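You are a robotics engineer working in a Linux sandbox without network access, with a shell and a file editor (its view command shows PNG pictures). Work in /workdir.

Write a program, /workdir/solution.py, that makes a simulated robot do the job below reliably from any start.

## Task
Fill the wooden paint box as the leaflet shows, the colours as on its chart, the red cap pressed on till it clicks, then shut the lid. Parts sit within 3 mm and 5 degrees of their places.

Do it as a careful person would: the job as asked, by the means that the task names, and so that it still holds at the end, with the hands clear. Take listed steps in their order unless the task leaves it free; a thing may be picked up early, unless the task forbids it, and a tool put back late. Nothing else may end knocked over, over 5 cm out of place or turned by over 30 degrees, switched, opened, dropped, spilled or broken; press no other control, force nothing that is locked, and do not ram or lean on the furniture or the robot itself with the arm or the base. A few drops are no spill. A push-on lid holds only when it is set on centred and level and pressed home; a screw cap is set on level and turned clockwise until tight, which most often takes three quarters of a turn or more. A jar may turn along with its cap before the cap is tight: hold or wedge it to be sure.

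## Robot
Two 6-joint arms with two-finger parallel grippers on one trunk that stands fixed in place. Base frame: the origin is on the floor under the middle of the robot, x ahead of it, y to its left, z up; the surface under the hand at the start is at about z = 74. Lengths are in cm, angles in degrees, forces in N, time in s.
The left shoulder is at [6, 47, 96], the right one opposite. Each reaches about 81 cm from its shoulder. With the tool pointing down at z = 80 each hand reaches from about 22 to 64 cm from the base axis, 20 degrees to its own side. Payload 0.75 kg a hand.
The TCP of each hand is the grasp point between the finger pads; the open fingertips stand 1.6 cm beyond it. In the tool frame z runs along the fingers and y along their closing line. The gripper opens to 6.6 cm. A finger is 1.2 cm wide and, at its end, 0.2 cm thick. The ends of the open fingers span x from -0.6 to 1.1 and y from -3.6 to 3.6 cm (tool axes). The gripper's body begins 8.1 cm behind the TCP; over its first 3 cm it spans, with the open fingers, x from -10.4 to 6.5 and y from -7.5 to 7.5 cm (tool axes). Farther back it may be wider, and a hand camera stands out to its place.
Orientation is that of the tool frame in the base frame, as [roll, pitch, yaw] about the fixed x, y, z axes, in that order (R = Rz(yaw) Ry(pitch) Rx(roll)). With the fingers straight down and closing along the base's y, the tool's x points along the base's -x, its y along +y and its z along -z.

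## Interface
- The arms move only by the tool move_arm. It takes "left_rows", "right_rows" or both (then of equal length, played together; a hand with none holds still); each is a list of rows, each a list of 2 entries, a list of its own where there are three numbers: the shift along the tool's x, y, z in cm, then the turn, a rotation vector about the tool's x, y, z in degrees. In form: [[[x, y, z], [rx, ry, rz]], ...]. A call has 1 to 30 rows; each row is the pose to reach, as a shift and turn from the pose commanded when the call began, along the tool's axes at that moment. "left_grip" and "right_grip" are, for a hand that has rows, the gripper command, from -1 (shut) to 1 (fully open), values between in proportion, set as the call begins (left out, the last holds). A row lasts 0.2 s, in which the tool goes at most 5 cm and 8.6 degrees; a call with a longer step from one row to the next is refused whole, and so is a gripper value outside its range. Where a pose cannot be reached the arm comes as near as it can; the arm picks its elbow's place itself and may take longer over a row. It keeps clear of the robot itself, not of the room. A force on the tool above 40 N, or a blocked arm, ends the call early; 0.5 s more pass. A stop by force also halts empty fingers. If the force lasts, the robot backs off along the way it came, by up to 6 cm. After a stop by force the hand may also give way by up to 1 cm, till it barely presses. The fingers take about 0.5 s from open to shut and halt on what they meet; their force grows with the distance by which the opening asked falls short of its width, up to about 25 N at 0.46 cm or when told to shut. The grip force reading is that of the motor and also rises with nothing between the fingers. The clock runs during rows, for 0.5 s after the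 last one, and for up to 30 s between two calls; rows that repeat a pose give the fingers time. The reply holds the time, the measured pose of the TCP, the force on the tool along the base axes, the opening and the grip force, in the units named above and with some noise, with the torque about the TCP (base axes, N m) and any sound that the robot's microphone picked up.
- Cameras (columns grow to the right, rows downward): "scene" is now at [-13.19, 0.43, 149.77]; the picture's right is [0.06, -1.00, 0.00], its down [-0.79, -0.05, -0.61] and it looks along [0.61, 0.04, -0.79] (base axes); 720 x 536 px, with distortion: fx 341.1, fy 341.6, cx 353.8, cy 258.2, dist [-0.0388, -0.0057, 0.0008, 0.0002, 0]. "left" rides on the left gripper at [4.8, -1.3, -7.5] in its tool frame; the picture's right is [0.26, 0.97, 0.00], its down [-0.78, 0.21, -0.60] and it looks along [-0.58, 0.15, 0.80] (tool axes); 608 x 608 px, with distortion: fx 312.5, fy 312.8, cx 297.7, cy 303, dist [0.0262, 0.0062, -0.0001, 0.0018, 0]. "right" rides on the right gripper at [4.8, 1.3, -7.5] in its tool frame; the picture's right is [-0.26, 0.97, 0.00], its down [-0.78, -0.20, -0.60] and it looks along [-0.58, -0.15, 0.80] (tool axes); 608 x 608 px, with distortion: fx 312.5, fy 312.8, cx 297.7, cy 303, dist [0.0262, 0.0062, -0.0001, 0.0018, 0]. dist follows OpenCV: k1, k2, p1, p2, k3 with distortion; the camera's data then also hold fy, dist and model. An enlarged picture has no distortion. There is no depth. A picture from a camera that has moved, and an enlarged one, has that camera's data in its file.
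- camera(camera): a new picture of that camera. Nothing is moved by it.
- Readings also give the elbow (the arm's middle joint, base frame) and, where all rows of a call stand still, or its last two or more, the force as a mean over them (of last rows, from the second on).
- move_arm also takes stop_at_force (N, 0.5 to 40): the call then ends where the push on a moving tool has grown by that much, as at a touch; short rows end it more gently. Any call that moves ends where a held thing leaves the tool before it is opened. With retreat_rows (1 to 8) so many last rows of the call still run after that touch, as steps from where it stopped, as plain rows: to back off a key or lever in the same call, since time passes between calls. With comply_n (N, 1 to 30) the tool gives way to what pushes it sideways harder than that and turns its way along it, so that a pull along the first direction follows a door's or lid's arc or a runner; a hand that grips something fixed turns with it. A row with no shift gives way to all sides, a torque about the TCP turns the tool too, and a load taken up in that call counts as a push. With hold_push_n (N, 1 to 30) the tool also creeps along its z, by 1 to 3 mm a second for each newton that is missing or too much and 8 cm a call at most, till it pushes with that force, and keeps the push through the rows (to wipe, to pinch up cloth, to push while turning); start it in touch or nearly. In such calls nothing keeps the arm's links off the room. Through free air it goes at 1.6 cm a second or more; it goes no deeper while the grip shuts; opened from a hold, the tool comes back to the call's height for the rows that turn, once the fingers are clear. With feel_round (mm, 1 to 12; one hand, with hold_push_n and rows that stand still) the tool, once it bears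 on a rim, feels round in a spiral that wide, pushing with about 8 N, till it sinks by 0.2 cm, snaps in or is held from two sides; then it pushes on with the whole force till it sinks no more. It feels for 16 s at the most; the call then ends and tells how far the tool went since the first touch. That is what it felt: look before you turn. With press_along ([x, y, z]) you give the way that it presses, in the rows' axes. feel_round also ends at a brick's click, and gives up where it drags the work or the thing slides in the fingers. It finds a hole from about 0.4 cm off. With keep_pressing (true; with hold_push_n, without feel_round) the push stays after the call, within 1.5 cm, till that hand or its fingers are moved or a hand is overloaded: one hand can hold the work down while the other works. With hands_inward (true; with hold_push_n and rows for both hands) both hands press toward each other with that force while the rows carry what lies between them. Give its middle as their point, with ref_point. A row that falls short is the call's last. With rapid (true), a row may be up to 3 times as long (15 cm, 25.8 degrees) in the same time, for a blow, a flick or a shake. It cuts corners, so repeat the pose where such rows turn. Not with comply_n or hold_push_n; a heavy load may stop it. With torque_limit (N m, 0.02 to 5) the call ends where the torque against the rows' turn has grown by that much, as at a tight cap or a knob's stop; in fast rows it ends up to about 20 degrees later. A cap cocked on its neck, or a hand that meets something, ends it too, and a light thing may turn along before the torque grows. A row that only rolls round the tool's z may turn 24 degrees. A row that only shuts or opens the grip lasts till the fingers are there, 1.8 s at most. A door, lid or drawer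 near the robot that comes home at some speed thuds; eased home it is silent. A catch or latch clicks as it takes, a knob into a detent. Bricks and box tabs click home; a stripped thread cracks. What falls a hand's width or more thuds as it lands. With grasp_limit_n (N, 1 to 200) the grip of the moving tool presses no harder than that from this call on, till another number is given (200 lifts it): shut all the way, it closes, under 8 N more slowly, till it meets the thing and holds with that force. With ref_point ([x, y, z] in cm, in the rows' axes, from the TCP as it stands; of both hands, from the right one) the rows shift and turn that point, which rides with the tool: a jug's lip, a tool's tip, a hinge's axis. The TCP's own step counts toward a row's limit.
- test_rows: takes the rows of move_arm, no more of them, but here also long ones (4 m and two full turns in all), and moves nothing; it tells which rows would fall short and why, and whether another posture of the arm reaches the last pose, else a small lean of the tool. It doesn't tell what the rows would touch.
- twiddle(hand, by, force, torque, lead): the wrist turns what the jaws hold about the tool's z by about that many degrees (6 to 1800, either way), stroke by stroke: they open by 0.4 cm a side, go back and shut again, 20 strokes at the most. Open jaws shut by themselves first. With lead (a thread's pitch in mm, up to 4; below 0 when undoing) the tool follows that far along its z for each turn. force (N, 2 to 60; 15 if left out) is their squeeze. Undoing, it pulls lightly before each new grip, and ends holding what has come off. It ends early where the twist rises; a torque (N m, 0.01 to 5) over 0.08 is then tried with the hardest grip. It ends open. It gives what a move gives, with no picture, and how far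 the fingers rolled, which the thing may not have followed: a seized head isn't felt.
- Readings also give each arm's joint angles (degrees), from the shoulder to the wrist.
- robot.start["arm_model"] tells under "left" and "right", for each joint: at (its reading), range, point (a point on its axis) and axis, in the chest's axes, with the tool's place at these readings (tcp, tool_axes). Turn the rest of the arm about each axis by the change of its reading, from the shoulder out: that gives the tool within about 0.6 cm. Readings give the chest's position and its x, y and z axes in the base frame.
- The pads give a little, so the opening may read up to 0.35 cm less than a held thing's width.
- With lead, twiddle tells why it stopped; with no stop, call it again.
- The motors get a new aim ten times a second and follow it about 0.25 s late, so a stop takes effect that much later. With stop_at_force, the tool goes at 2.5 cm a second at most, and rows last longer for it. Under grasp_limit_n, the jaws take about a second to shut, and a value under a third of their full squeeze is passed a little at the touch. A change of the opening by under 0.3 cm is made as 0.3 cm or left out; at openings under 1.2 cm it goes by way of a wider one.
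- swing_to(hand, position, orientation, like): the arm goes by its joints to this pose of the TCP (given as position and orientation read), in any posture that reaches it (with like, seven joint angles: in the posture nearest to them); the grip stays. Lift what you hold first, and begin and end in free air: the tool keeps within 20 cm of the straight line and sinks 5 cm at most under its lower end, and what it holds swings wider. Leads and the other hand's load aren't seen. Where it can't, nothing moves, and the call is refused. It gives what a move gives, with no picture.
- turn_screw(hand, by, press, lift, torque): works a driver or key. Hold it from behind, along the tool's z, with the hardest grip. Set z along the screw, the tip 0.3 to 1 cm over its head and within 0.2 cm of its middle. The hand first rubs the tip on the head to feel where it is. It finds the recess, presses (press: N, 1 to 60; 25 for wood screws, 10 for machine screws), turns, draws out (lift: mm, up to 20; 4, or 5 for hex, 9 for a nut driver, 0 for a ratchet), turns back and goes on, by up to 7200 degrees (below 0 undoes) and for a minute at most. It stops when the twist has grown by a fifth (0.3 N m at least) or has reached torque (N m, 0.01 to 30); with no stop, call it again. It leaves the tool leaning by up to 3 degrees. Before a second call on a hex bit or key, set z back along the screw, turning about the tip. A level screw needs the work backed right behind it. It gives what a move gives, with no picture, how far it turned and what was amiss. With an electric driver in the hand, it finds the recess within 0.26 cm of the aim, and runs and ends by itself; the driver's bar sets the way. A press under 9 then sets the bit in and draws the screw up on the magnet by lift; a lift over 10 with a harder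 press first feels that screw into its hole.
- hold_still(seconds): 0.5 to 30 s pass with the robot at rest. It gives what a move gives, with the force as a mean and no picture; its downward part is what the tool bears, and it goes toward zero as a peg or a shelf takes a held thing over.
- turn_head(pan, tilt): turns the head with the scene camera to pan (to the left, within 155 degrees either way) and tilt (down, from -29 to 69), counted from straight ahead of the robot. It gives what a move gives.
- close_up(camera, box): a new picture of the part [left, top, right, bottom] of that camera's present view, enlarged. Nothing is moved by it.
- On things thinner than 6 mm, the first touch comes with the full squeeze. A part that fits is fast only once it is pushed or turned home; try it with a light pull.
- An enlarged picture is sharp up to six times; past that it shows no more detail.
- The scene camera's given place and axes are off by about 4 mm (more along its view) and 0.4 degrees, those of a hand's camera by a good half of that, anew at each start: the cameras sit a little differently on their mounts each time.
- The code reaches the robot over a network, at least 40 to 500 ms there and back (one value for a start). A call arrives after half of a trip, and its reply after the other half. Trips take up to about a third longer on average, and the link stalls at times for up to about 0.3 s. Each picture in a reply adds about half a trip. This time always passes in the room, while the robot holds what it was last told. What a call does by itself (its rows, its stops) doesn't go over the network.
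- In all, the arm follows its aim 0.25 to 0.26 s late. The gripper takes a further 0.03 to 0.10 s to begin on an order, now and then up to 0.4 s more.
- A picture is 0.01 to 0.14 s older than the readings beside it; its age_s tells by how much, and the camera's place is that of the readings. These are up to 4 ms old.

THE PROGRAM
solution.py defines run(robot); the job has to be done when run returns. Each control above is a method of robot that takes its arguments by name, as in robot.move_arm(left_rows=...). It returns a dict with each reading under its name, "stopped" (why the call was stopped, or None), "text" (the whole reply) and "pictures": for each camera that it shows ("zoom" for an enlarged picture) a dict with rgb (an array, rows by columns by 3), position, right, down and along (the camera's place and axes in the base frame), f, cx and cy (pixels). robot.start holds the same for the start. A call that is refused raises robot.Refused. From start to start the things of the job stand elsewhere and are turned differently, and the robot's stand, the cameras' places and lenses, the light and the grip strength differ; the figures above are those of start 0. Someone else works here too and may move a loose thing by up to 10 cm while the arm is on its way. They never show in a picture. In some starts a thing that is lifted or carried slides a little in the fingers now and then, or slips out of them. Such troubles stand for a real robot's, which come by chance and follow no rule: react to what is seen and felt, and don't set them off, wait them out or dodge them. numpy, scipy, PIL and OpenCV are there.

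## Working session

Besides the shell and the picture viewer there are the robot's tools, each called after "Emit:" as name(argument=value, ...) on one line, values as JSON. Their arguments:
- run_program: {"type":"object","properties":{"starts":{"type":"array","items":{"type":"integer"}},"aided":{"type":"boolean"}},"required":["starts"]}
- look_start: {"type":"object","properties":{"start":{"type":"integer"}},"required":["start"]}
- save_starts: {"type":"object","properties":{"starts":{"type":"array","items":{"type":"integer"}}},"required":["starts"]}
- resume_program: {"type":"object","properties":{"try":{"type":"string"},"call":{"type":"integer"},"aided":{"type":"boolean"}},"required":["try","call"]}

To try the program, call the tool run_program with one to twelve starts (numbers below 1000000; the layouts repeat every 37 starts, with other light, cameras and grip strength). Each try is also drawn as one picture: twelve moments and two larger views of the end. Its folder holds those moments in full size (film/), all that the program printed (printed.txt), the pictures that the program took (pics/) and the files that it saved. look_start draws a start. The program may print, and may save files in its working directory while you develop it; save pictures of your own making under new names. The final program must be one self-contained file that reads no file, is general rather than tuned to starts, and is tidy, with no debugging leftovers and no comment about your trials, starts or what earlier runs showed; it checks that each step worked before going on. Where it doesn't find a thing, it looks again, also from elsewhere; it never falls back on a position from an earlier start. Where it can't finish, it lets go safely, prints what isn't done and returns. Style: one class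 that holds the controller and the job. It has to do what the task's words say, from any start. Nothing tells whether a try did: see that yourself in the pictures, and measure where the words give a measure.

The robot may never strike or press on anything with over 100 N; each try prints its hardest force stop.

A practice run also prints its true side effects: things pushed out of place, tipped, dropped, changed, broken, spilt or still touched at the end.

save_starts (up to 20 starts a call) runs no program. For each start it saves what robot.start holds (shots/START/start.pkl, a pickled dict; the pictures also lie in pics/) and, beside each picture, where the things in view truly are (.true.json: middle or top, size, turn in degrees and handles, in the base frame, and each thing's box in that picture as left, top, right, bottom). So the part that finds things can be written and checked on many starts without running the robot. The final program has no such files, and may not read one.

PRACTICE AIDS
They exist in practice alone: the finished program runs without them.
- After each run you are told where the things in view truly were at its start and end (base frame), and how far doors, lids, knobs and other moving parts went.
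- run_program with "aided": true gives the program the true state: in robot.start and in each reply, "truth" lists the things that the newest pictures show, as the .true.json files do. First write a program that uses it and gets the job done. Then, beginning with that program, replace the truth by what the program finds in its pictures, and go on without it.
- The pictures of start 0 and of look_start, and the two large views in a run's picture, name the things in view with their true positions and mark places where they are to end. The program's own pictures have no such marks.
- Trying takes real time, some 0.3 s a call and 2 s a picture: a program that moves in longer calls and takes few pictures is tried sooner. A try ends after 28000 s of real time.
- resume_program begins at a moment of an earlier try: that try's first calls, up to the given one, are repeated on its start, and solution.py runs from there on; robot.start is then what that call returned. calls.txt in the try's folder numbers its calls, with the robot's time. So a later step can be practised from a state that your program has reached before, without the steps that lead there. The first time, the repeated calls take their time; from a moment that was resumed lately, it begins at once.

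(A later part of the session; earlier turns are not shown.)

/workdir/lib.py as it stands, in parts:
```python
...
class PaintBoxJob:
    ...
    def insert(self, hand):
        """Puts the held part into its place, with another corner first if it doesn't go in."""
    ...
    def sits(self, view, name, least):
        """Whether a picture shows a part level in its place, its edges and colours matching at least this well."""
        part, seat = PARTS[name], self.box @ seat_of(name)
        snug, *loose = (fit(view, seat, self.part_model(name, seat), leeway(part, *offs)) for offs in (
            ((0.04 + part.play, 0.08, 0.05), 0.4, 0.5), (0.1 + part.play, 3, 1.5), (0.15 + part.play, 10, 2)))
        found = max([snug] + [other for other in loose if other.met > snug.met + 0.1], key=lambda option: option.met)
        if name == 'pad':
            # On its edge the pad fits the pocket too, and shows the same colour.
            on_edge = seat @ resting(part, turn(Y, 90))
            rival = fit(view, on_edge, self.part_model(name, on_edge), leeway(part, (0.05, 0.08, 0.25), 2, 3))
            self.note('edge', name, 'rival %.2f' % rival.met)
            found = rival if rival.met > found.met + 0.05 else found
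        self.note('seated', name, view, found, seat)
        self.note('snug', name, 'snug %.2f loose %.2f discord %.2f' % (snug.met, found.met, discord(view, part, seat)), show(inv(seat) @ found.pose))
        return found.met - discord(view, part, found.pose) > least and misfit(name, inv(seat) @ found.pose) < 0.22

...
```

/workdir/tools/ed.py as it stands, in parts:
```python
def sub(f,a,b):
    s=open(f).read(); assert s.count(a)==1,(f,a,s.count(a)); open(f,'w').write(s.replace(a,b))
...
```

```bash
cd /workdir && sed -n 580,865p src/60_job.py
```

```text
        return hand is not None and self.spot([self.tile(hand, cell)], [name], decoys)

    def locate(self, name):
        """Looks for a part again: round where it was, all over the mat, and cell by cell from the hands."""
        x, y = self.poses.pop(name, self.box)[:2, 3]
        decoys = [(T, (1, 1, 3)) for other, T in self.refuted if other == name]
        cells = sorted(self.cells(13), key=lambda cell: np.hypot(np.mean(cell[:2]) - x, np.mean(cell[2:]) - y))
        return (self.spot([self.tile('scene', (x - 13, x + 13, y - 13, y + 13))], [name], decoys, tumbled=False)
                or self.survey([name], decoys, tumbled=False)
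                or self.scout(name, (x - 6, x + 6, y - 6, y + 6), decoys[:-1])
                or len(decoys) < 4 and self.survey([name], decoys)
                or any(self.scout(name, cell, decoys) for cell in cells))

    def look_at(self, hand, T, size, margin):
        """A hand camera's picture, enlarged on a block and a margin round it."""
        return self.look(hand, carry(raised(T, -margin / 2), hull_points(np.add(size, (2 * margin, 2 * margin, margin)))))

    def rivals(self, view, name, T):
        """Fits of a part that lies about at T, on each of its sides."""
        part = PARTS[name]
        x, y = carry(T, part.size[2] / 2 * Z)[:2]
        tiles = [(view, (x - 1.5, x + 1.5, y - 1.5, y + 1.5))]
        guesses = [self.grounded(seen.pose, view.pose[:3, 3])
                   for rest in attitudes(part) for seen in sightings(tiles, part, rest, 1, [])]
        return [fit(view, guess, self.part_model(name, guess), leeway(part, 0.3, 3, 2)) for guess in guesses]

    def sight_part(self, hand, name, off, any_side=False):
        """Corrects a loose part's pose from a hand's camera; tells whether it lies about where it should."""
        part, guess = PARTS[name], self.poses[name]
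        view = self.look_at(hand, guess, part.size, 0.6 + 2.5 * off)
        sight, middle = unit(self.lenses['scene'].pose[:3, 3] - guess[:3, 3]), part.size[2] / 2 * Z
        tries = [(pose(shift * sight) @ guess, leeway(part, (0.7 * off, 0.7 * off, 0.5 * off), 1, 8 * off))
                 for shift in (0, off, -off)] + [(guess, leeway(part, 1.3 * off, 20 * off, 12 * off))]
        found = best_fit(view, self.part_model(name, guess), tries, 0.8)
        again = fit(view, found.pose, self.part_model(name, found.pose), leeway(part, 0.4 * off, 20 * off, 6 * off))
        found = again if again.met > found.met + 0.04 else found
        if any_side and found.met < (0.62 if name in COLOURS else 0.85) and part.period != 360:
            rival = max(self.rivals(view, name, guess), key=lambda rival: likeness(view, part, rival))
            found = rival if likeness(view, part, rival) > likeness(view, part, found) + 0.15 else found
        self.note('sight', name, view, found, guess)
        if (found.met < 0.5 or found.count < 30 or discord(view, part, found.pose) > 0.3
                or norm(carry(guess, middle) - carry(found.pose, middle)) > 4 * off + 0.3):
            return False
        self.poses[name] = found.pose
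        return True

    def note(self, *what):
        pass

    # Choosing how to take hold.

    def strain(self, hand, poses, points, blocks):
        """What speaks against these tool poses: joints near their ends, things near the gripper."""
        cost = 0.0
        for T in poses:
            q = self.angles(hand, T)
            if slack(q) < 2:
                return np.inf
            fingers, body = (carry(T, part) for part in points)
            wide = min(gap(np.vstack([body, forearm_points(hand, q)]), blocks), body[:, 2].min() - TABLE - 1)
            close = min(gap(fingers, blocks), fingers[:, 2].min() - TABLE)
            if wide < 0.3 or close < -0.15:
                return np.inf
            cost = max(cost, 6 * np.exp(-slack(q) / 8) + 4 * max(0, 1.3 - wide) + np.interp(close, (-0.15, 0.2, 0.35), (22, 1.8, 0)))
        return cost

    def surroundings(self, name, T):
        """What the fingers must keep off round a part that lies at T, as blocks."""
        lowest = carry(T, hull_points(PARTS[name].size))[:, 2].min()
        ground = flat(*T[:2, 3], min(lowest, BOARD) - 5.1), (8, 8, 5)
        return self.obstacles(name) + [ground]

    def hold_costs(self, name, T=None):
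        """The cost of each hold (hand, azimuth, lean) on a part that lies at T, or that goes into the box."""
        part, blocks = PARTS[name], [] if T is None else self.surroundings(name, T)
        costs = np.full((2, len(part.azimuths), len(LEANS)), np.inf)
        for (i, hand), (j, azimuth), (k, lean) in product(*map(enumerate, (HANDS, part.azimuths, LEANS))):
            grasp = grasp_of(part, azimuth, lean)
            tool = (self.box @ seat_of(name) if T is None else T) @ grasp
            if tool[2, 2] > -0.68 or abs(tool[2, 1]) > 0.55 or slack(self.angles(hand, raised(tool, 4))) < 0:
                continue
            if T is None:
                costs[i, j, k] = self.corners(hand, name, grasp)[0][0]
            else:
                costs[i, j, k] = self.strain(hand, [tool], gripper_points(width_in(part, grasp) + 0.9), blocks)
            costs[i, j, k] += (lean / 25) ** 2 / 2 + 6 * (1 + tool[2, 2])
        return costs

    def corners(self, hand, name, grasp):
        """The costs of taking a part into its place in this grasp, each with the corner that goes first."""
        points = gripper_points(width_in(PARTS[name], grasp) + 0.3)
        blocks = self.obstacles(name, 'deck', 'pot' if name == 'cap' else name)
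        drift = self.box[:3, :3].T @ (self.box[:3, 3] - self.home[:3, 3])
        stages = (-0.3, PARTS[name].bite, 1), (0, depth_of(name) - 0.1, 1), (0.05, depth_of(name) - 0.1, 0.2)
        options = []
        for corner in product((1, -1), (1,) if PARTS[name].period == 360 else (1, -1)):
            poses = [self.box @ entry(name, corner, *stage) @ grasp for stage in stages]
            options.append((self.strain(hand, poses, points, blocks) + 0.15 * way_of(name, corner) @ drift, corner))
        return sorted(options)

    def resting_places(self, name, count):
        """Poses where a part may be put down on its way: astride the brush's slot, and some on the bare mat."""
        part, room, shape = PARTS[name], self.room, hull_points(PARTS[name].size)
        rests = attitudes(part) if tilt_of(self.poses[name]) > 60 else [np.eye(4)]
        on_deck = [self.box @ flat(x, -5.3, 0) @ rest for x, rest in product((-10, 0), rests)
                   if np.ptp(carry(rest, shape)[:, 1]) > 3]
        on_mat = []
        for _ in range(40 * count):
            x, y, yaw = self.random.uniform((room.front + 2, room.right, 0), (room.front + 30, room.left, 360))
            place = flat(x, y, TABLE, yaw) @ rests[len(on_mat) % len(rests)]
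            points = carry(place, shape)
            if (len(on_mat) < count and gap(points, self.obstacles(name)) > 2.5 and points[:, 0].min() > room.front
                    and room.right + 1.5 < points[:, 1].min() and points[:, 1].max() < room.left - 1.5):
                on_mat.append(place)
        return on_mat + [place for place in on_deck if gap(carry(place, shape), self.part_blocks(name)) > 0.3]

    def plan(self, name):
        """The hand and grasp for a part, and where to put it down first if no grasp takes it well into the box."""
        part = PARTS[name]
        step = 360 // len(part.azimuths)

        def link(here, there):
            costs = np.array([np.roll(here, -yaw // step, 1) + there for yaw in range(0, 360, part.period)])
            return costs.min(), np.unravel_index(costs.argmin(), costs.shape)

        start, T = min(((self.hold_costs(name, T), T) for T in rolls_of(part, self.poses[name])), key=lambda option: option[0].min())
        end = 1.3 * self.hold_costs(name)
        start = start + self.random.uniform(0, 2 * max(self.setbacks - 1, 0), start.shape[:2] + (1,))
        cost, choice, place = *link(start, end), None
        for count, bearable in ((0, 4), (30, 12)):
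            if cost > start.min() + bearable:
                places = self.resting_places(name, count)
                tables = [self.hold_costs(name, place) for place in places]
                last = [link(table, end)[0] for table in tables]
                for table, spot, direct in zip(tables, places, last):
                    onward = min([direct] + [link(table, other)[0] + DETOUR + rest for other, rest in zip(tables, last)])
                    first, how = link(start, table)
                    if first + DETOUR + onward < cost:
                        cost, choice, place = first + DETOUR + onward, how, spot
        turned, hand, azimuth, lean = choice
        self.poses[name] = T @ flat(0, 0, 0, turned * part.period)
        return Record(hand=HANDS[hand], grasp=grasp_of(part, part.azimuths[azimuth], LEANS[lean]), place=place, cost=cost)

    # Taking a part and putting it in.

    def approach(self, name):
        """Brings a hand over a part and measures the part from there; gives the plan that fits it."""
        for bearable in (8, 8, 30):
            plan = self.plan(name)
            if plan.cost > 20:
                if not self.setbacks:
                    raise RuntimeError(f'the {name} seems hard to get at')
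                self.home = self.best_place(name)
                self.fetch_box(1.0)
                plan = self.plan(name)
            self.note('plan', name, plan)
            if plan.cost == np.inf:
                raise RuntimeError(f'no hold was found for the {name}')
            hand, points = plan.hand, gripper_points(width_in(PARTS[name], plan.grasp) + 0.9)
            self.park(HANDS[hand == 'left'])
            self.travel(hand, raised(self.poses[name] @ plan.grasp, 4), TABLE + 4, opening=FULL_OPENING)
            if not self.sight_part(hand, name, 0.5, any_side=True):
                self.refuted.append((name, flat(*carry(self.poses[name], PARTS[name].size[2] / 2 * Z)[:2], TABLE)))
                raise RuntimeError(f'the {name} is not where it was')
            goal = self.poses[name] @ plan.grasp
            for other, T in list(self.poses.items()):
                if other != name and gap(carry(goal, points[0]), [(T, PARTS[other].size)]) < 0.9:
                    self.sight_part(hand, other, 0.4)
            strain = self.strain(hand, [goal], points, self.surroundings(name, self.poses[name]))
            if norm(rotvec(inv(goal) @ self.tool(hand))) < 40 and strain < bearable:
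                return plan
        raise RuntimeError(f'the fingers have no room round the {name}')

    def take(self, name, hand, grasp):
        """Picks a part up from close above it."""
        part, arm, blocks = PARTS[name], self.arms[hand], self.surroundings(name, self.poses[name])
        width = width_in(part, grasp)
        opening = max(width + np.array([0.9, 1.2, 1.6]), key=lambda opening: min(
            (opening - width) / 2, gap(carry(self.poses[name] @ grasp, gripper_points(opening)[0]), blocks)))
        self.move(hand, raised(self.poses[name] @ grasp, 1.6), opening=opening)
        if not self.sight_part(hand, name, 0.15):
            raise RuntimeError(f'the {name} has moved')
        goal = self.poses[name] @ grasp
        self.settle(hand, raised(goal, 1.0), 0.2, 2)
        self.move(hand, goal, 0.5)
        if self.settle(hand, goal, 0.15, 3) > 0.4:
            raise RuntimeError(f'the fingers did not get round the {name}')
        held = inv(self.tool(hand)) @ self.poses[name]
        self.note('grip', name, inv(goal) @ self.tool(hand))
        if not 0.6 * width < self.grip(hand, 0, grasp_limit_n=part.force) < width + 0.3:
            self.grip(hand, opening)
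            raise RuntimeError(f'the {name} was not gripped')
        if part.period != 30:
            held = about(TIP, turn(np.degrees(np.cross(held[:3, :3] @ grasp[:3, 1], Y)))) @ held
        arm.load, arm.grasp = name, inv(pose(-carry(held, part.pinch * Z)[1] * Y) @ held)
        self.move(hand, drawn_in(hand, raised(self.tool(hand), 3)), 1.0)

    def sight_load(self, hand, view):
        """Measures how the held part sits in the fingers; tells whether it was seen there."""
        arm, part = self.arms[hand], PARTS[self.arms[hand].load]
        guess = view.tool @ inv(arm.grasp)
        found = fit(view, guess, part.edges, leeway(part, 0.08, 2, 1))
        if found.met < 0.7:
            slid = fit(view, guess, part.edges, leeway(part, 0.3, 8, 4))
            found = slid if slid.met > found.met + 0.08 else found
        self.note('load', arm.load, view, found, guess)
        if found.met > 0.4:
            arm.grasp = inv(found.pose) @ view.tool
        return found.met > 0.4

    def sight_pocket(self, hand):
        """Measures the held part and the box round its place in one picture."""
        arm = self.arms[hand]
        size = PARTS[arm.load].size
        view = self.look_at(hand, self.box @ seat_of(arm.load), size, 3.5)
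        if not self.sight_load(hand, view):
            raise RuntimeError(f'the {arm.load} does not sit in the fingers as it should')
        self.require_box(hand, view, view.tool @ inv(arm.grasp), size)

    def let_go(self, hand, play):
        """Opens the fingers a little, with no push left on them, and lifts the hand off."""
        arm = self.arms[hand]
        name, self.poses[arm.load], arm.load = arm.load, self.tool(hand) @ inv(arm.grasp), None
        arm.trim[:] = 0
        self.move(hand, self.tool(hand))
        self.grip(hand, width_in(PARTS[name], arm.grasp) + 2 * play)
        self.move(hand, raised(self.tool(hand), 2.5), 0.4)
        self.move(hand, drawn_in(hand, raised(self.tool(hand), 1.2)), opening=FULL_OPENING)

    def set_down(self, hand, place):
        """Puts the held part down on the table or on the box."""
        arm, box = self.arms[hand], self.box
        size = PARTS[arm.load].size
        self.travel(hand, raised(place @ arm.grasp, 2), TABLE + 4)
        view = self.look_at(hand, place, size, 3.5)
        self.sight_load(hand, view)
        if self.over_box(place):
            self.require_box(hand, view, view.tool @ inv(arm.grasp), size)
            place = self.box @ inv(box) @ place
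        self.settle(hand, raised(place @ arm.grasp, 0.6), 0.2, 2)
        self.move(hand, raised(place @ arm.grasp, -0.3), 0.3)
        self.let_go(hand, 0.5)

    def enter(self, hand, corner, lower):
        """Lowers a corner of the held part into its place, pushes it to its stop, sinks it and levels the part.

        The corner is first set down lower than usual by the given length. Tells whether the part went all the way down.
        """
        arm, name = self.arms[hand], self.arms[hand].load
        play, full = PARTS[name].play, depth_of(name)
        bite = min(PARTS[name].bite + lower, full - 0.15)
        way, low, stop = way_of(name, corner), low_corner(name, corner), play + 0.07

        def tool(*stage):
            return self.box @ entry(name, corner, *stage) @ arm.grasp

        def glide(first, last, rows):
            """Goes between two stages of shift, depth, share of the tilt, sideways and downward push."""
            stages = np.linspace(first, last, rows)
            self.play(hand, [tool(*stage[:3]) for stage in stages],
                      [side * self.box[:3, :3] @ way - down * Z for side, down in stages[:, 3:]])
            return inv(self.box @ seat_of(name)) @ self.tool(hand) @ inv(arm.grasp)

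        self.travel(hand, tool(-0.3, -1.6), TABLE + 4)
        self.sight_pocket(hand)
        self.settle(hand, tool(-0.3, -0.3), 0.15, 3)
        self.note('stage', name, hand, 'over', corner)
        self.move(hand, tool(-0.3, bite), 0.2)
        self.settle(hand, tool(-0.3, bite), 0.1, 3)
        self.note('stage', name, hand, 'settled', corner)
        for push in (0.9, 1.8):
            glide((-0.15, bite, 1, push / 3, 0), (stop, bite + 0.05, 1, push, 0.5), 3)
            self.note('stage', name, hand, 'pushed', corner)
            off = glide((stop, bite + 0.15, 1, push, 1), (stop, full, 1, push, 4), 4)
            self.note('stage', name, hand, 'sunk', corner)
            miss = carry(off, low) - low
            if miss[2] < 0.2 + play:
                off = glide((stop, full, 0.9, 0.9, 4), (play, full, 0, 0.3, 4), 8)
                self.note('stage', name, hand, 'seat', corner)
                break
            if (miss * np.sign(way)).max() > stop + 0.25:
                break
        if miss[2] >= 0.2 + play or off[2, 3] > full / 2 + play:
            return False
        self.box = self.box @ pose(off[:3, 3] * (1, 1, 0) - play * way)
        if play > 0.1:
```

```bash
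cd /workdir && cat tools/ed.py tools/build.sh exp/common.py exp/full.py tools/ends.py; ls runs | tail -20
```

```text
def sub(f,a,b):
    s=open(f).read(); assert s.count(a)==1,(f,a,s.count(a)); open(f,'w').write(s.replace(a,b))
def span(f,a,b,new):
    s=open(f).read(); i=s.index(a); j=s.index(b,i); open(f,'w').write(s[:i]+new+s[j:])
J='src/60_job.py'; P='src/40_parts.py'; M='src/30_models.py'; F='src/20_fit.py'; G='src/10_geom.py'; H='src/00_head.py'
#!/bin/bash
# build.sh [experiment file]: joins the parts into solution.py; with no experiment file, without the logging hooks
cd /workdir; cat src/*.py > lib.py
python3 - <<'E'
import re
s=open('lib.py').read()
s=re.sub(r"    def note\(self, \*what\):\n        pass\n\n","",s)
s=re.sub(r"(?m)^ *self\.note\(.*\n","",s)
assert 'note(' not in s and 'show(' not in s
open('final.py','w').write(s)
E
if [ -n "$1" ]; then cat lib.py "$@" > solution.py; else cp final.py solution.py; fi
python3 -c "import ast;ast.parse(open('solution.py').read());ast.parse(open('final.py').read())"

import pickle, time, base64, zlib
np.set_printoptions(precision=2,suppress=True,linewidth=200)
def show(T): return f"{T[:3,3]} {np.round(rotvec(T),1)}"
class J(PaintBoxJob):
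    n=0
    def truth(s,name):
        t=[t for t in s.state.get('truth',[]) if name in t['name']]
        return t[0] if t else None
    def t(s): return s.state['clock']
    def dump(s,f):
        pickle.dump({k:v for k,v in vars(s).items() if k not in('robot','state','lenses','log')},open(f,'wb'))
    def say(s,*a):
        open('log.txt','a').write(f"{s.t():6.1f} #{s.n} "+' '.join(str(x) for x in a)+'\n')
    def call(s,control,**a):
        r=PaintBoxJob.call(s,control,**a); s.n+=1
        if r.get('stopped'): s.say('STOP',control,r['stopped'])
        for l in r['text'].split(chr(10)):
            if 'heard' in l: s.say('SOUND',l)
            elif not l.startswith(('left_','right_','chest','head','clock')) and control not in ('camera','close_up') and 'joints allow' not in l and l.strip(): s.say('TEXT',l[:200])
        return r
    def send(s,hand,aims,opening=None,**o):
        q0=s.angles(hand); a0=backward(hand,s.arms[hand].aim)
        try: return PaintBoxJob.send(s,hand,aims,opening,**o)
        finally:
            import sys
            f=sys._getframe(1); who=[]
            for _ in range(4): who.append(f.f_code.co_name); f=f.f_back
            pickle.dump((s.n,hand,who,q0,a0,[backward(hand,T) for T in aims[-4:]],s.angles(hand),s.arms[hand].load,s.state[hand+'_contact_force']),open('moves.pkl','ab'))
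    def note(s,kind,name,*a):
        if kind in('sight','load','box','seated'):
            view,f,guess=a; d=inv(guess)@f.pose
            s.say(kind,name,show(d),'met %.2f n %d'%(f.met,f.count),'disc %.2f'%discord(view,PARTS[name],f.pose) if name in PARTS else '', 'tilt %.0f'%tilt_of(f.pose) if tilt_of(f.pose)>8 else '')
            pickle.dump((kind,name,{k:v for k,v in vars(view).items() if k not in('image','hidden')},guess,f.pose,s.box,list(s.placed),{h:s.opening(h) for h in HANDS}),open('notes.pkl','ab'))
            im=view.image.clip(0,255).astype(np.uint8)[...,::-1].copy()
            if hasattr(f,'edges'):
                for p,h in zip(pixels(view,carry(f.pose,f.edges[:,:3])),f.hit): cv2.circle(im,tuple(int(x) for x in np.rint(p*8)),10,(0,255,0) if h else (0,0,255),-1,cv2.LINE_AA,3)
            cv2.imwrite(f'n{s.n:04d}_{kind}_{name}.jpg',im)
        elif kind=='stage':
            hand,what,corner=a; T=inv(s.box)@s.tool(hand)@inv(s.arms[hand].grasp); d=inv(seat_of(name))@T
            low=low_corner(name,corner)
            s.say(what,name,corner,'corner',carry(d,low)-low-[0,0,depth_of(name)],'rot',np.round(rotvec(d),1),'F',s.state[hand+'_contact_force'],'w',s.opening(hand),'q',s.angles(hand).round(0),'trim',s.arms[hand].trim)
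        elif kind=='plan':
            p=a[0]; g=p.grasp; s.say('PLAN',name,p.hand,'az %.0f lean %.0f'%(np.degrees(np.arctan2(g[1,1],g[0,1]))+90,-np.degrees(np.arcsin(g[2,0]))),'cost %.1f'%p.cost,'stage',None if p.place is None else p.place[:2,3])
        elif kind=='merit':
            for n in name:
                o=sorted((o for o in a[0] if o[1]==n),key=lambda o:-o[0])[:3]
                if o and o[0][0]<.75: s.say(kind,n,*['%.2f %s tilt %.0f |'%(m,f.spot,tilt_of(f.pose)) for m,_,f in o])
        elif kind=='done': s.dump(f'state_{s.n}_{name}.pkl')
        elif kind=='grip': s.say(kind,name,show(a[0]))
        else: s.say(kind,name,*a)
def resumed(robot,blob):
    st=dict(robot.start); pics={}
    for c in ('scene','left','right'): r=robot.camera(camera=c); pics[c]=r['pictures'][c]
    st.update(r); st['pictures']=pics
    class R:
        start=st
        def __getattr__(s,k): return getattr(robot,k)
    j=J(R()); vars(j).update(pickle.loads(zlib.decompress(base64.b64decode(blob))))
    return j
def run(robot):
    J(robot).work()
"""ends.py run: last review picture and last picture of each try"""
from d import *
ims=[]
for r in sorted(glob.glob(f'runs/{sys.argv[1]}_*')):
    zs=sorted(glob.glob(r+'/pics/*_zoom.json'),key=lambda f:int(os.path.basename(f).split('_')[0]))
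    zs=[z for z in zs if json.load(open(z))['position'][2]>130]
    # the last scene zoom is of the shut lid; the review is the last one before the lid is first touched
    for z in (zs[-6],zs[-1]):
        im=np.array(Image.open(z[:-4]+'png').convert('RGB')); im=cv2.resize(im,(400,298),interpolation=cv2.INTER_AREA)
        cv2.putText(im,r.split('start')[1],(4,16),0,.6,(255,255,0),2); ims.append(im)
sheet(ims,4,'view/a.png')
040_start1008
040_start1014
040_start1016
040_start1017
040_start1035
040_start208
041_start1000
041_start1003
041_start1005
041_start1017
041_start1022
041_start1035
042_start1001
042_start1002
042_start1004
042_start1006
042_start1007
042_start1009
042_start1010
042_start1022
```

```bash
cd /workdir && python3 - <<'E'
import sys; sys.path.insert(0,'tools')
from ed import *
sub(J,"found = rival if rival.met > found.met + 0.05 else found","found = rival if rival.met > max(found.met + 0.12, 0.8) else found")
E
tools/build.sh exp/common.py exp/full.py && cat src/00_head.py src/10_geom.py src/30_models.py
```

```text
"""Fills the wooden paint box as its leaflet shows, and shuts the lid.

Lengths are in cm and angles in degrees. A pose is a 4 x 4 matrix. The box's frame lies in the
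middle of its deck, x to the right as seen from the front, y toward the hinge. A part's frame lies
in the middle of its underside, with the axes that the box has once the part is in its pocket.
"""
from copy import copy
from itertools import product
from types import SimpleNamespace as Record

import cv2
import numpy as np
from scipy.optimize import least_squares
from scipy.spatial.transform import Rotation

X, Y, Z = np.eye(3)
ATTEMPTS = 8
DETOUR = 3.0

# The arms.
SHOULDER = {'left': np.array([6., 47., 96.]), 'right': np.array([6., -47., 96.])}
SENSE = {'left': -1, 'right': 1}
UPPER_ARM, ELBOW_OFFSET, FOREARM, HAND = 30.0, 5.96, 30.0, 19.97
JOINT_RANGE = np.array([[-120, 120], [-100, 69], [22, 172], [-120, 120], [12, 122], [-170, 170]])
STIFFNESS = np.array([4300, 26500, 22700, 1000, 3700, 1000])
MOST_TRIM = np.array([6, 2, 2, 7, 3, 7])
FULL_OPENING = 6.6
TIP = np.array([0.25, 0, 1.6])
HANDS = ('left', 'right')
ERROR_SPREAD = np.repeat([1.5, 1, 1, 4, 4, 5, 0.7, 0.4, 0.15, 0.3], [1, 1, 1, 1, 1, 1, 3, 3, 3, 3])
PLINTH_FRONT, PLINTH_TOP = 19.4, 85.4
EASY_REACH = 58.0
STRETCHED = 50.0

# The box.
TABLE, BOARD = 74.0, 74.8
BENCH_MIDDLE = np.array([45., 0., TABLE])
BOX_LENGTH, BOX_WIDTH, BOX_HEIGHT = 27.0, 15.0, 1.7
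DECK = TABLE + BOX_HEIGHT
WOOD = (190, 158, 119)
POCKET_DEPTH, NECK_HEIGHT = 0.8, 0.5
LID_OPEN, LID_HALF, LID_DEPTH = 112.0, 68.0, 2.4
TAB, TAB_WIDTH = (0, -15.9, 0.95), 3.2
COLOURS = ['yellow', 'orange', 'red', 'pink', 'purple', 'blue',
           'teal', 'green', 'beige', 'brown', 'grey', 'black']
ORDER = COLOURS + ['pot', 'pad', 'dish', 'cap', 'vial', 'brush']
POCKETS = {name: (-11.3 + 2.9 * (i % 6), 4.35 - 5.3 * (i // 6), 2.5, 3.9)
           for i, name in enumerate(COLOURS)}
POCKETS.update(dish=(9.1, 4.35, 6.7, 3.9), pad=(11.2, -0.95, 2.7, 3.9), pot=(7.0, -0.95, 3.3, 3.3),
               vial=(9.0, -5.55, 6.4, 1.95), brush=(-4.5, -5.55, 15.8, 1.35))
FINGER_RECESS = (-4.5, -5.55, 3.6, 3.1)


def turn(axis, degrees=1.0):
    """Rotation matrix about an axis whose length scales the angle."""
    return cv2.Rodrigues(np.radians(np.asarray(axis, float) * degrees))[0]


def rotvec(R):
    return Rotation.from_matrix(R[:3, :3]).as_rotvec(degrees=True)


def pose(p=(0, 0, 0), R=np.eye(3)):
    T = np.eye(4)
    T[:3, :3], T[:3, 3] = R[:3, :3], p
    return T


def flat(x, y, z, yaw=0.0):
    return pose((x, y, z), turn(Z, yaw))


def inv(T):
    return pose(-T[:3, :3].T @ T[:3, 3], T[:3, :3].T)


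def carry(T, points):
    return np.asarray(points, float) @ T[:3, :3].T + T[:3, 3]


def yaw_of(T):
    return np.degrees(np.arctan2(T[1, 0] - T[0, 1], T[0, 0] + T[1, 1]))


def tilt_of(T):
    return np.degrees(np.arccos(np.clip(T[2, 2], -1, 1)))


def wrap(degrees, period=360.0):
    return (degrees + period / 2) % period - period / 2


def norm(v):
    return np.linalg.norm(v, axis=-1)


def unit(v):
    return v / np.maximum(norm(v), 1e-9)[..., None]


def blend(A, B, share):
    """The pose that lies this share of the way from A to B."""
    return pose(A[:3, 3] + share * (B[:3, 3] - A[:3, 3]),
                A[:3, :3] @ turn(rotvec(inv(A) @ B), share))


def leaning(azimuth, lean):
    """Tool axes: fingers down, the wrist leaning toward the azimuth with the camera under it."""
    return turn(Z, azimuth) @ turn(X, 180) @ turn(Y, -lean)


def raised(T, height):
    return flat(0, 0, height) @ T


def about(point, R):
    """The turn R about a point."""
    return pose(point - R @ np.asarray(point, float), R)


def between(A, B, step=3.0, degrees=6.0):
    """Evenly spaced poses that lead from A to B."""
    count = int(max(norm(B[:3, 3] - A[:3, 3]) / step, norm(rotvec(inv(A) @ B)) / degrees)) + 1
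    return [blend(A, B, i / count) for i in range(1, count)] + [B]


def sweep(A, B, via, spin):
    """Poses from A to B that turn about the vertical, by spin more than they must, and pass a spot."""
    R = B[:3, :3] @ A[:3, :3].T
    yaw = yaw_of(R)
    rest = rotvec(turn(Z, -yaw) @ R)
    a, b = A[:3, 3], B[:3, 3]
    bend = 0 * Z if via is None else np.r_[via - (a + b)[:2] / 2, 0]
    count = int(max((norm(b - a) + 2.5 * norm(bend)) / 3, (abs(yaw + spin) + norm(rest)) / 6.5)) + 1
    return [pose(a + s * (b - a) + 4 * s * (1 - s) * bend, turn(Z, s * (yaw + spin)) @ turn(rest, s) @ A[:3, :3])
            for s in np.arange(1, count + 1) / count]


def shift_between(A, B, radius=10.0):
    """How far apart two poses put the points of a thing of this radius."""
    return norm(A[:3, 3] - B[:3, 3]) + radius * np.radians(norm(rotvec(inv(A) @ B)))


def hull_points(size):
    """Points on the surface of a block that stands on the origin."""
    axes = [np.linspace(-length / 2, length / 2, int(length / 1.5) + 2) for length in size]
    return np.stack(np.meshgrid(*axes), -1).reshape(-1, 3) + size[2] / 2 * Z


def twisted(twist):
    """The pose that a small twist (shift, turn in radians) leads to."""
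    v, w = twist[:3], twist[3:]
    return pose(v + np.cross(w, v) / 2 + np.cross(w, np.cross(w, v)) / 6, turn(np.degrees(w)))


def forward(hand, q):
    """Pose of the TCP at these six joint angles."""
    s = SENSE[hand]
    upper = turn(Z, s * q[0]) @ turn(Y, q[1])
    fore = upper @ turn(Y, q[2])
    tool = fore @ turn(Z, s * q[3]) @ turn(Y, q[4]) @ turn(Z, s * q[5])
    return pose(SHOULDER[hand] + upper @ [ELBOW_OFFSET, 0, UPPER_ARM] + FOREARM * fore[:, 2]
                + HAND * tool[:, 2], tool)


def backward(hand, T):
    """Joint angles for a pose of the TCP; beyond its reach the arm is stretched out."""
    s = SENSE[hand]
    wrist = T[:3, 3] - HAND * T[:3, 2] - SHOULDER[hand]
    upper, reach = np.hypot(UPPER_ARM, ELBOW_OFFSET), np.sqrt(wrist @ wrist)
    offset = np.degrees(np.arctan2(ELBOW_OFFSET, UPPER_ARM))
    bend, rise, slope = np.degrees(np.arccos(np.clip(
        [(reach ** 2 - upper ** 2 - FOREARM ** 2) / (2 * upper * FOREARM),
         (reach ** 2 + upper ** 2 - FOREARM ** 2) / (2 * upper * reach), wrist[2] / reach], -1, 1)))
    azimuth = np.degrees(np.arctan2(wrist[1], wrist[0]))
    q2, q3 = slope - rise - offset, bend + offset
    M = (turn(Z, azimuth) @ turn(Y, q2 + q3)).T @ T[:3, :3]
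    q4, q5, q6 = np.degrees(np.arctan2([M[1, 2], np.hypot(M[0, 2], M[1, 2]), M[2, 1]],
                                       [M[0, 2], M[2, 2], -M[2, 0]]))
    return np.array([s * azimuth, q2, q3, s * q4, q5, s * q6])


def drawn_in(hand, T):
    """The pose, drawn level toward the shoulder as far as is needed to reach it with ease."""
    wrist = T[:3, 3] - HAND * T[:3, 2] - SHOULDER[hand]
    excess = norm(wrist[:2]) - np.sqrt(EASY_REACH ** 2 - wrist[2] ** 2)
    return pose(-max(excess, 0) * unit(wrist * (1, 1, 0))) @ T


def forearm_points(hand, q):
    """Points along the underside of the forearm."""
    upper = turn(Z, SENSE[hand] * q[0]) @ turn(Y, q[1])
    along = (upper @ turn(Y, q[2]))[:, 2]
    return SHOULDER[hand] + upper @ [ELBOW_OFFSET, 0, UPPER_ARM] + np.outer(np.arange(10, 31, 2.5), along) - 3.5 * Z


def slack(q):
    """By how many degrees the joint angles lie inside their working ranges."""
    return min((q - JOINT_RANGE[:, 0]).min(), (JOINT_RANGE[:, 1] - q).min())


def droop(q):
    """By how much the soft joints settle below their aim, and how wide their friction's band is."""
    load = 0.61 * np.sin(np.radians(q[1] + 11)) + 0.4 * np.sin(np.radians(q[1] + q[2]))
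    return (np.array([0, 1.45 * load, 0.55, 0, 0, 0]),
            np.array([0.27, 0.15 + 0.6 * abs(load), 0.33, 0.15, 0.12, 0.15]))


def give(hand, q, force):
    """By how much the soft joints give when the fingertips push with a force."""
    here = carry(forward(hand, q), TIP)
    levers = np.array([carry(forward(hand, q + step), TIP) - here for step in 0.1 * np.eye(6)]) / np.radians(0.1)
    return np.degrees(levers @ force / STIFFNESS)


def true_pose(hand, errors, q):
    """Where the tool truly is at these readings, given the errors of the joints, base and hand."""
    return base_error(errors) @ forward(hand, q + errors[:6]) @ pose(errors[12:15], turn(errors[15:]))


def true_angles(hand, errors, T):
    """The joint readings at which the tool truly has this pose."""
    return backward(hand, inv(base_error(errors)) @ T @ inv(pose(errors[12:15], turn(errors[15:])))) - errors[:6]


def base_error(errors):
    return pose(errors[6:9]) @ about(BENCH_MIDDLE, turn(errors[9:12]))


def gap(points, blocks):
    """The least distance of the points from blocks (pose, size) that stand on their poses."""
    if not blocks:
        return np.inf
    poses, sizes = (np.array(column, float) for column in zip(*blocks))
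    local = poses[:, :3, :3].transpose(0, 2, 1) @ (points.T - poses[:, :3, 3:])
    out = np.abs(local - (sizes / 2 * Z)[..., None]) - sizes[..., None] / 2
    return (np.sqrt(np.square(np.maximum(out, 0)).sum(1)) + np.minimum(out.max(1), 0)).min()
def lid_frame(angle):
    """The lid's frame in the box's: on the hinge, y toward the back of the shut lid, z its top."""
    return pose((0, BOX_WIDTH / 2, 0), turn(X, -angle))


def pocket_outlines():
    """Corners of the straight-sided pockets."""
    shapes = {name: rectangle(*POCKETS[name]) for name in POCKETS if name not in ('pot', 'brush')}
    a, b, c, d = rectangle(*POCKETS['brush'])
    e, f, g, h = rectangle(*FINGER_RECESS)
    shapes['brush'] = [a, (e[0], a[1]), e, f, (f[0], a[1]), b, c, (g[0], c[1]), g, h, (h[0], c[1]), d]
    return shapes


def deck_edges(eye, filled=(), step=0.25):
    """The edges of the box's lower half that show from the eye, but for the filled pockets' rims."""
    edges = [outline(corners, 0, 1, step=step) for name, corners in pocket_outlines().items()
             if name not in filled]
    if 'pot' not in filled:
        edges.append(ring(*POCKETS['pot'][:2], 0, POCKETS['pot'][2] / 2, 1, int(10 / step)))
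    rim = outline(rectangle(0, 0, BOX_LENGTH, BOX_WIDTH), 0, -1, step=step)
    edges = np.vstack(edges + [rim[rim[:, 1] < BOX_WIDTH / 2 - 0.1]])
    lid = lid_frame(LID_OPEN) @ pose((0, -BOX_WIDTH / 2, 0))
    return edges[~behind(edges[:, :3], eye, lid, (BOX_LENGTH, BOX_WIDTH, LID_DEPTH), 0.1)]


def box_blocks(box, angle=LID_OPEN):
    """The box's lower half and its lid as blocks."""
    return [(box @ pose((0, 0, -BOX_HEIGHT)), (BOX_LENGTH, BOX_WIDTH, BOX_HEIGHT)),
            (box @ lid_frame(angle) @ pose((0, -BOX_WIDTH / 2, 0)), (BOX_LENGTH, BOX_WIDTH + 0.6, LID_DEPTH))]


def cast_of(view, box):
    """A camera's gain for red, green and blue, from how it shows the wood of the empty deck."""
    points = carry(box, list(product(np.arange(-13, 13.1, 0.4), np.arange(-7, 6.5, 0.4), [0])))
    uv = pixels(view, [points])
    shown = showing(view, uv)[0] & ~behind(points, view.pose[:3, 3], *box_blocks(box)[1], 0.5)
    colours = sample(view.image, uv)[0][shown] + 1
    unclipped = colours[colours.max(1) <= max(250, colours.max(1).min())]
    return np.median(unclipped / unclipped[:, 1:2], 0) * np.percentile(colours[:, 1], 75) / WOOD


def lid_walls(box, angle):
    """The hollow lid as blocks: its panel, its front wall and its side walls."""
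    lid = box @ lid_frame(angle) @ pose((0, -BOX_WIDTH / 2, 0))
    sides = [(lid @ pose((side * BOX_LENGTH / 2, 0, 0)), (1.6, BOX_WIDTH, LID_DEPTH)) for side in (-1, 1)]
    return sides + [(lid @ pose((0, 0, LID_DEPTH - 0.8)), (BOX_LENGTH, BOX_WIDTH, 1.2)),
                    (lid @ pose((0, -BOX_WIDTH / 2 - 0.2, 0)), (BOX_LENGTH, 2.0, LID_DEPTH))]


def tab_hold(angle, azimuth, lean):
    """The tool's pose in the box's frame that pinches the lid's tab, the wrist leaning to the front."""
    R = leaning(azimuth, lean if azimuth == 270 else -lean)
    return tips_at(carry(lid_frame(angle), TAB), R) @ pose(0.75 * Z)


def plinth():
    """The block that the arms stand on, with the margin that the robot keeps from it."""
    return pose((PLINTH_FRONT - 40, 0, PLINTH_TOP - 20)), (80, 200, 20)


def finger_section(back, opening, side):
    """Corners of a finger's cross-section this far behind its tip, in the tool frame."""
    inner, outer = opening / 2 + 0.09 * back, opening / 2 + 0.14 + 0.44 * back
    low, high = TIP[0] - 0.5 - 0.35 * back, TIP[0] + 0.5 + 0.2 * back
    return np.array([[x, side * y, TIP[2] - back] for x, y in ((low, inner), (high, inner), (high, outer), (low, outer))])


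def finger_edges(eye):
    """The outline of the open fingers' ends as the hand's camera sees it."""
    edges = []
    for side in (-1, 1):
        tip, root = finger_section(0, FULL_OPENING, side), finger_section(3.2, FULL_OPENING, side)
        edges += [line(tip[2], root[2], step=0.1), line(tip[0], root[0], step=0.1), line(tip[0], tip[1], step=0.05)]
    return np.vstack(edges)


def gripper_points(opening):
    """Points on the fingers and points on the gripper's body, in the tool frame."""
    sections = [finger_section(back, opening, side) for side in (-1, 1) for back in (0, 0.4, 0.8, 1.3, 2, 3, 4.5, 6.5)]
    fingers = np.vstack(sections + [(s + np.roll(s, 1, 0)) / 2 for s in sections])

    def grid(xs, ys, zs):
        return np.stack(np.meshgrid(xs, ys, zs), -1).reshape(-1, 3)

    return fingers, np.vstack([grid(np.linspace(-3.3, 3.3, 5), np.linspace(-7.5, 7.5, 7), [-8.1, -9.6, -11]),
                               grid([-10.4, -8, -5.5], [-2.5, 0, 2.5], [-10, -13, -15.5]),
                               grid([4, 6.5], [-2.6, 0, 2.6], [-7, -9.5]),
                               grid([-3.5, 3.5], [-3.5, 0, 3.5], [-13.5, -16, -18.5, -21, -23.5])])


def finger_shapes(tool, opening):
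    """The corners of the convex pieces that the fingers are made of."""
    shapes = []
    for side in (-1, 1):
        shapes.append(np.vstack([finger_section(back, opening, side) for back in (0, 7.5)]))
        shapes.append([[x, side * (opening / 2 + y), z] for x in (-1, 2.3) for y in (1.2, 4) for z in (-3.4, -6)])
    return [carry(tool, shape) for shape in shapes]


def mask_of(view, shapes):
    """Where convex shapes hide the picture."""
    mask = np.zeros(view.image.shape[:2], np.float32)
    for points in shapes:
        hull = cv2.convexHull(pixels(view, points).astype(np.float32))
        cv2.fillConvexPoly(mask, np.rint(hull).astype(np.int32), 1.0)
    return cv2.dilate(mask, np.ones((2 * int(1 + view.focal[0] / 300) + 1,) * 2, np.uint8))


def masked(view, T, size):
    """The picture with what a block hides marked in it."""
    return altered(view, hidden=np.maximum(view.hidden, mask_of(view, [carry(T, hull_points(size))])))


def pinches():
    """Where the fingers can take hold of the empty box: the tips' place, the azimuths, the span."""
    sites = [((POCKETS[name][0], POCKETS[name][1]), (90, -90), 3.3) for name in COLOURS[1:5] + COLOURS[7:11]]
    sites += [((-11.575, y), (90, -90), 3.85) for y in (4.35, -0.95)]
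    return sites + [((POCKETS[name][0], -5.2), (0, 180), 4.6) for name in COLOURS[6:] + ['pad']]


def tips_at(point, R):
    """The tool's pose with these axes that has its fingertips at the point."""
    return pose(point, R) @ pose(-TIP)
```

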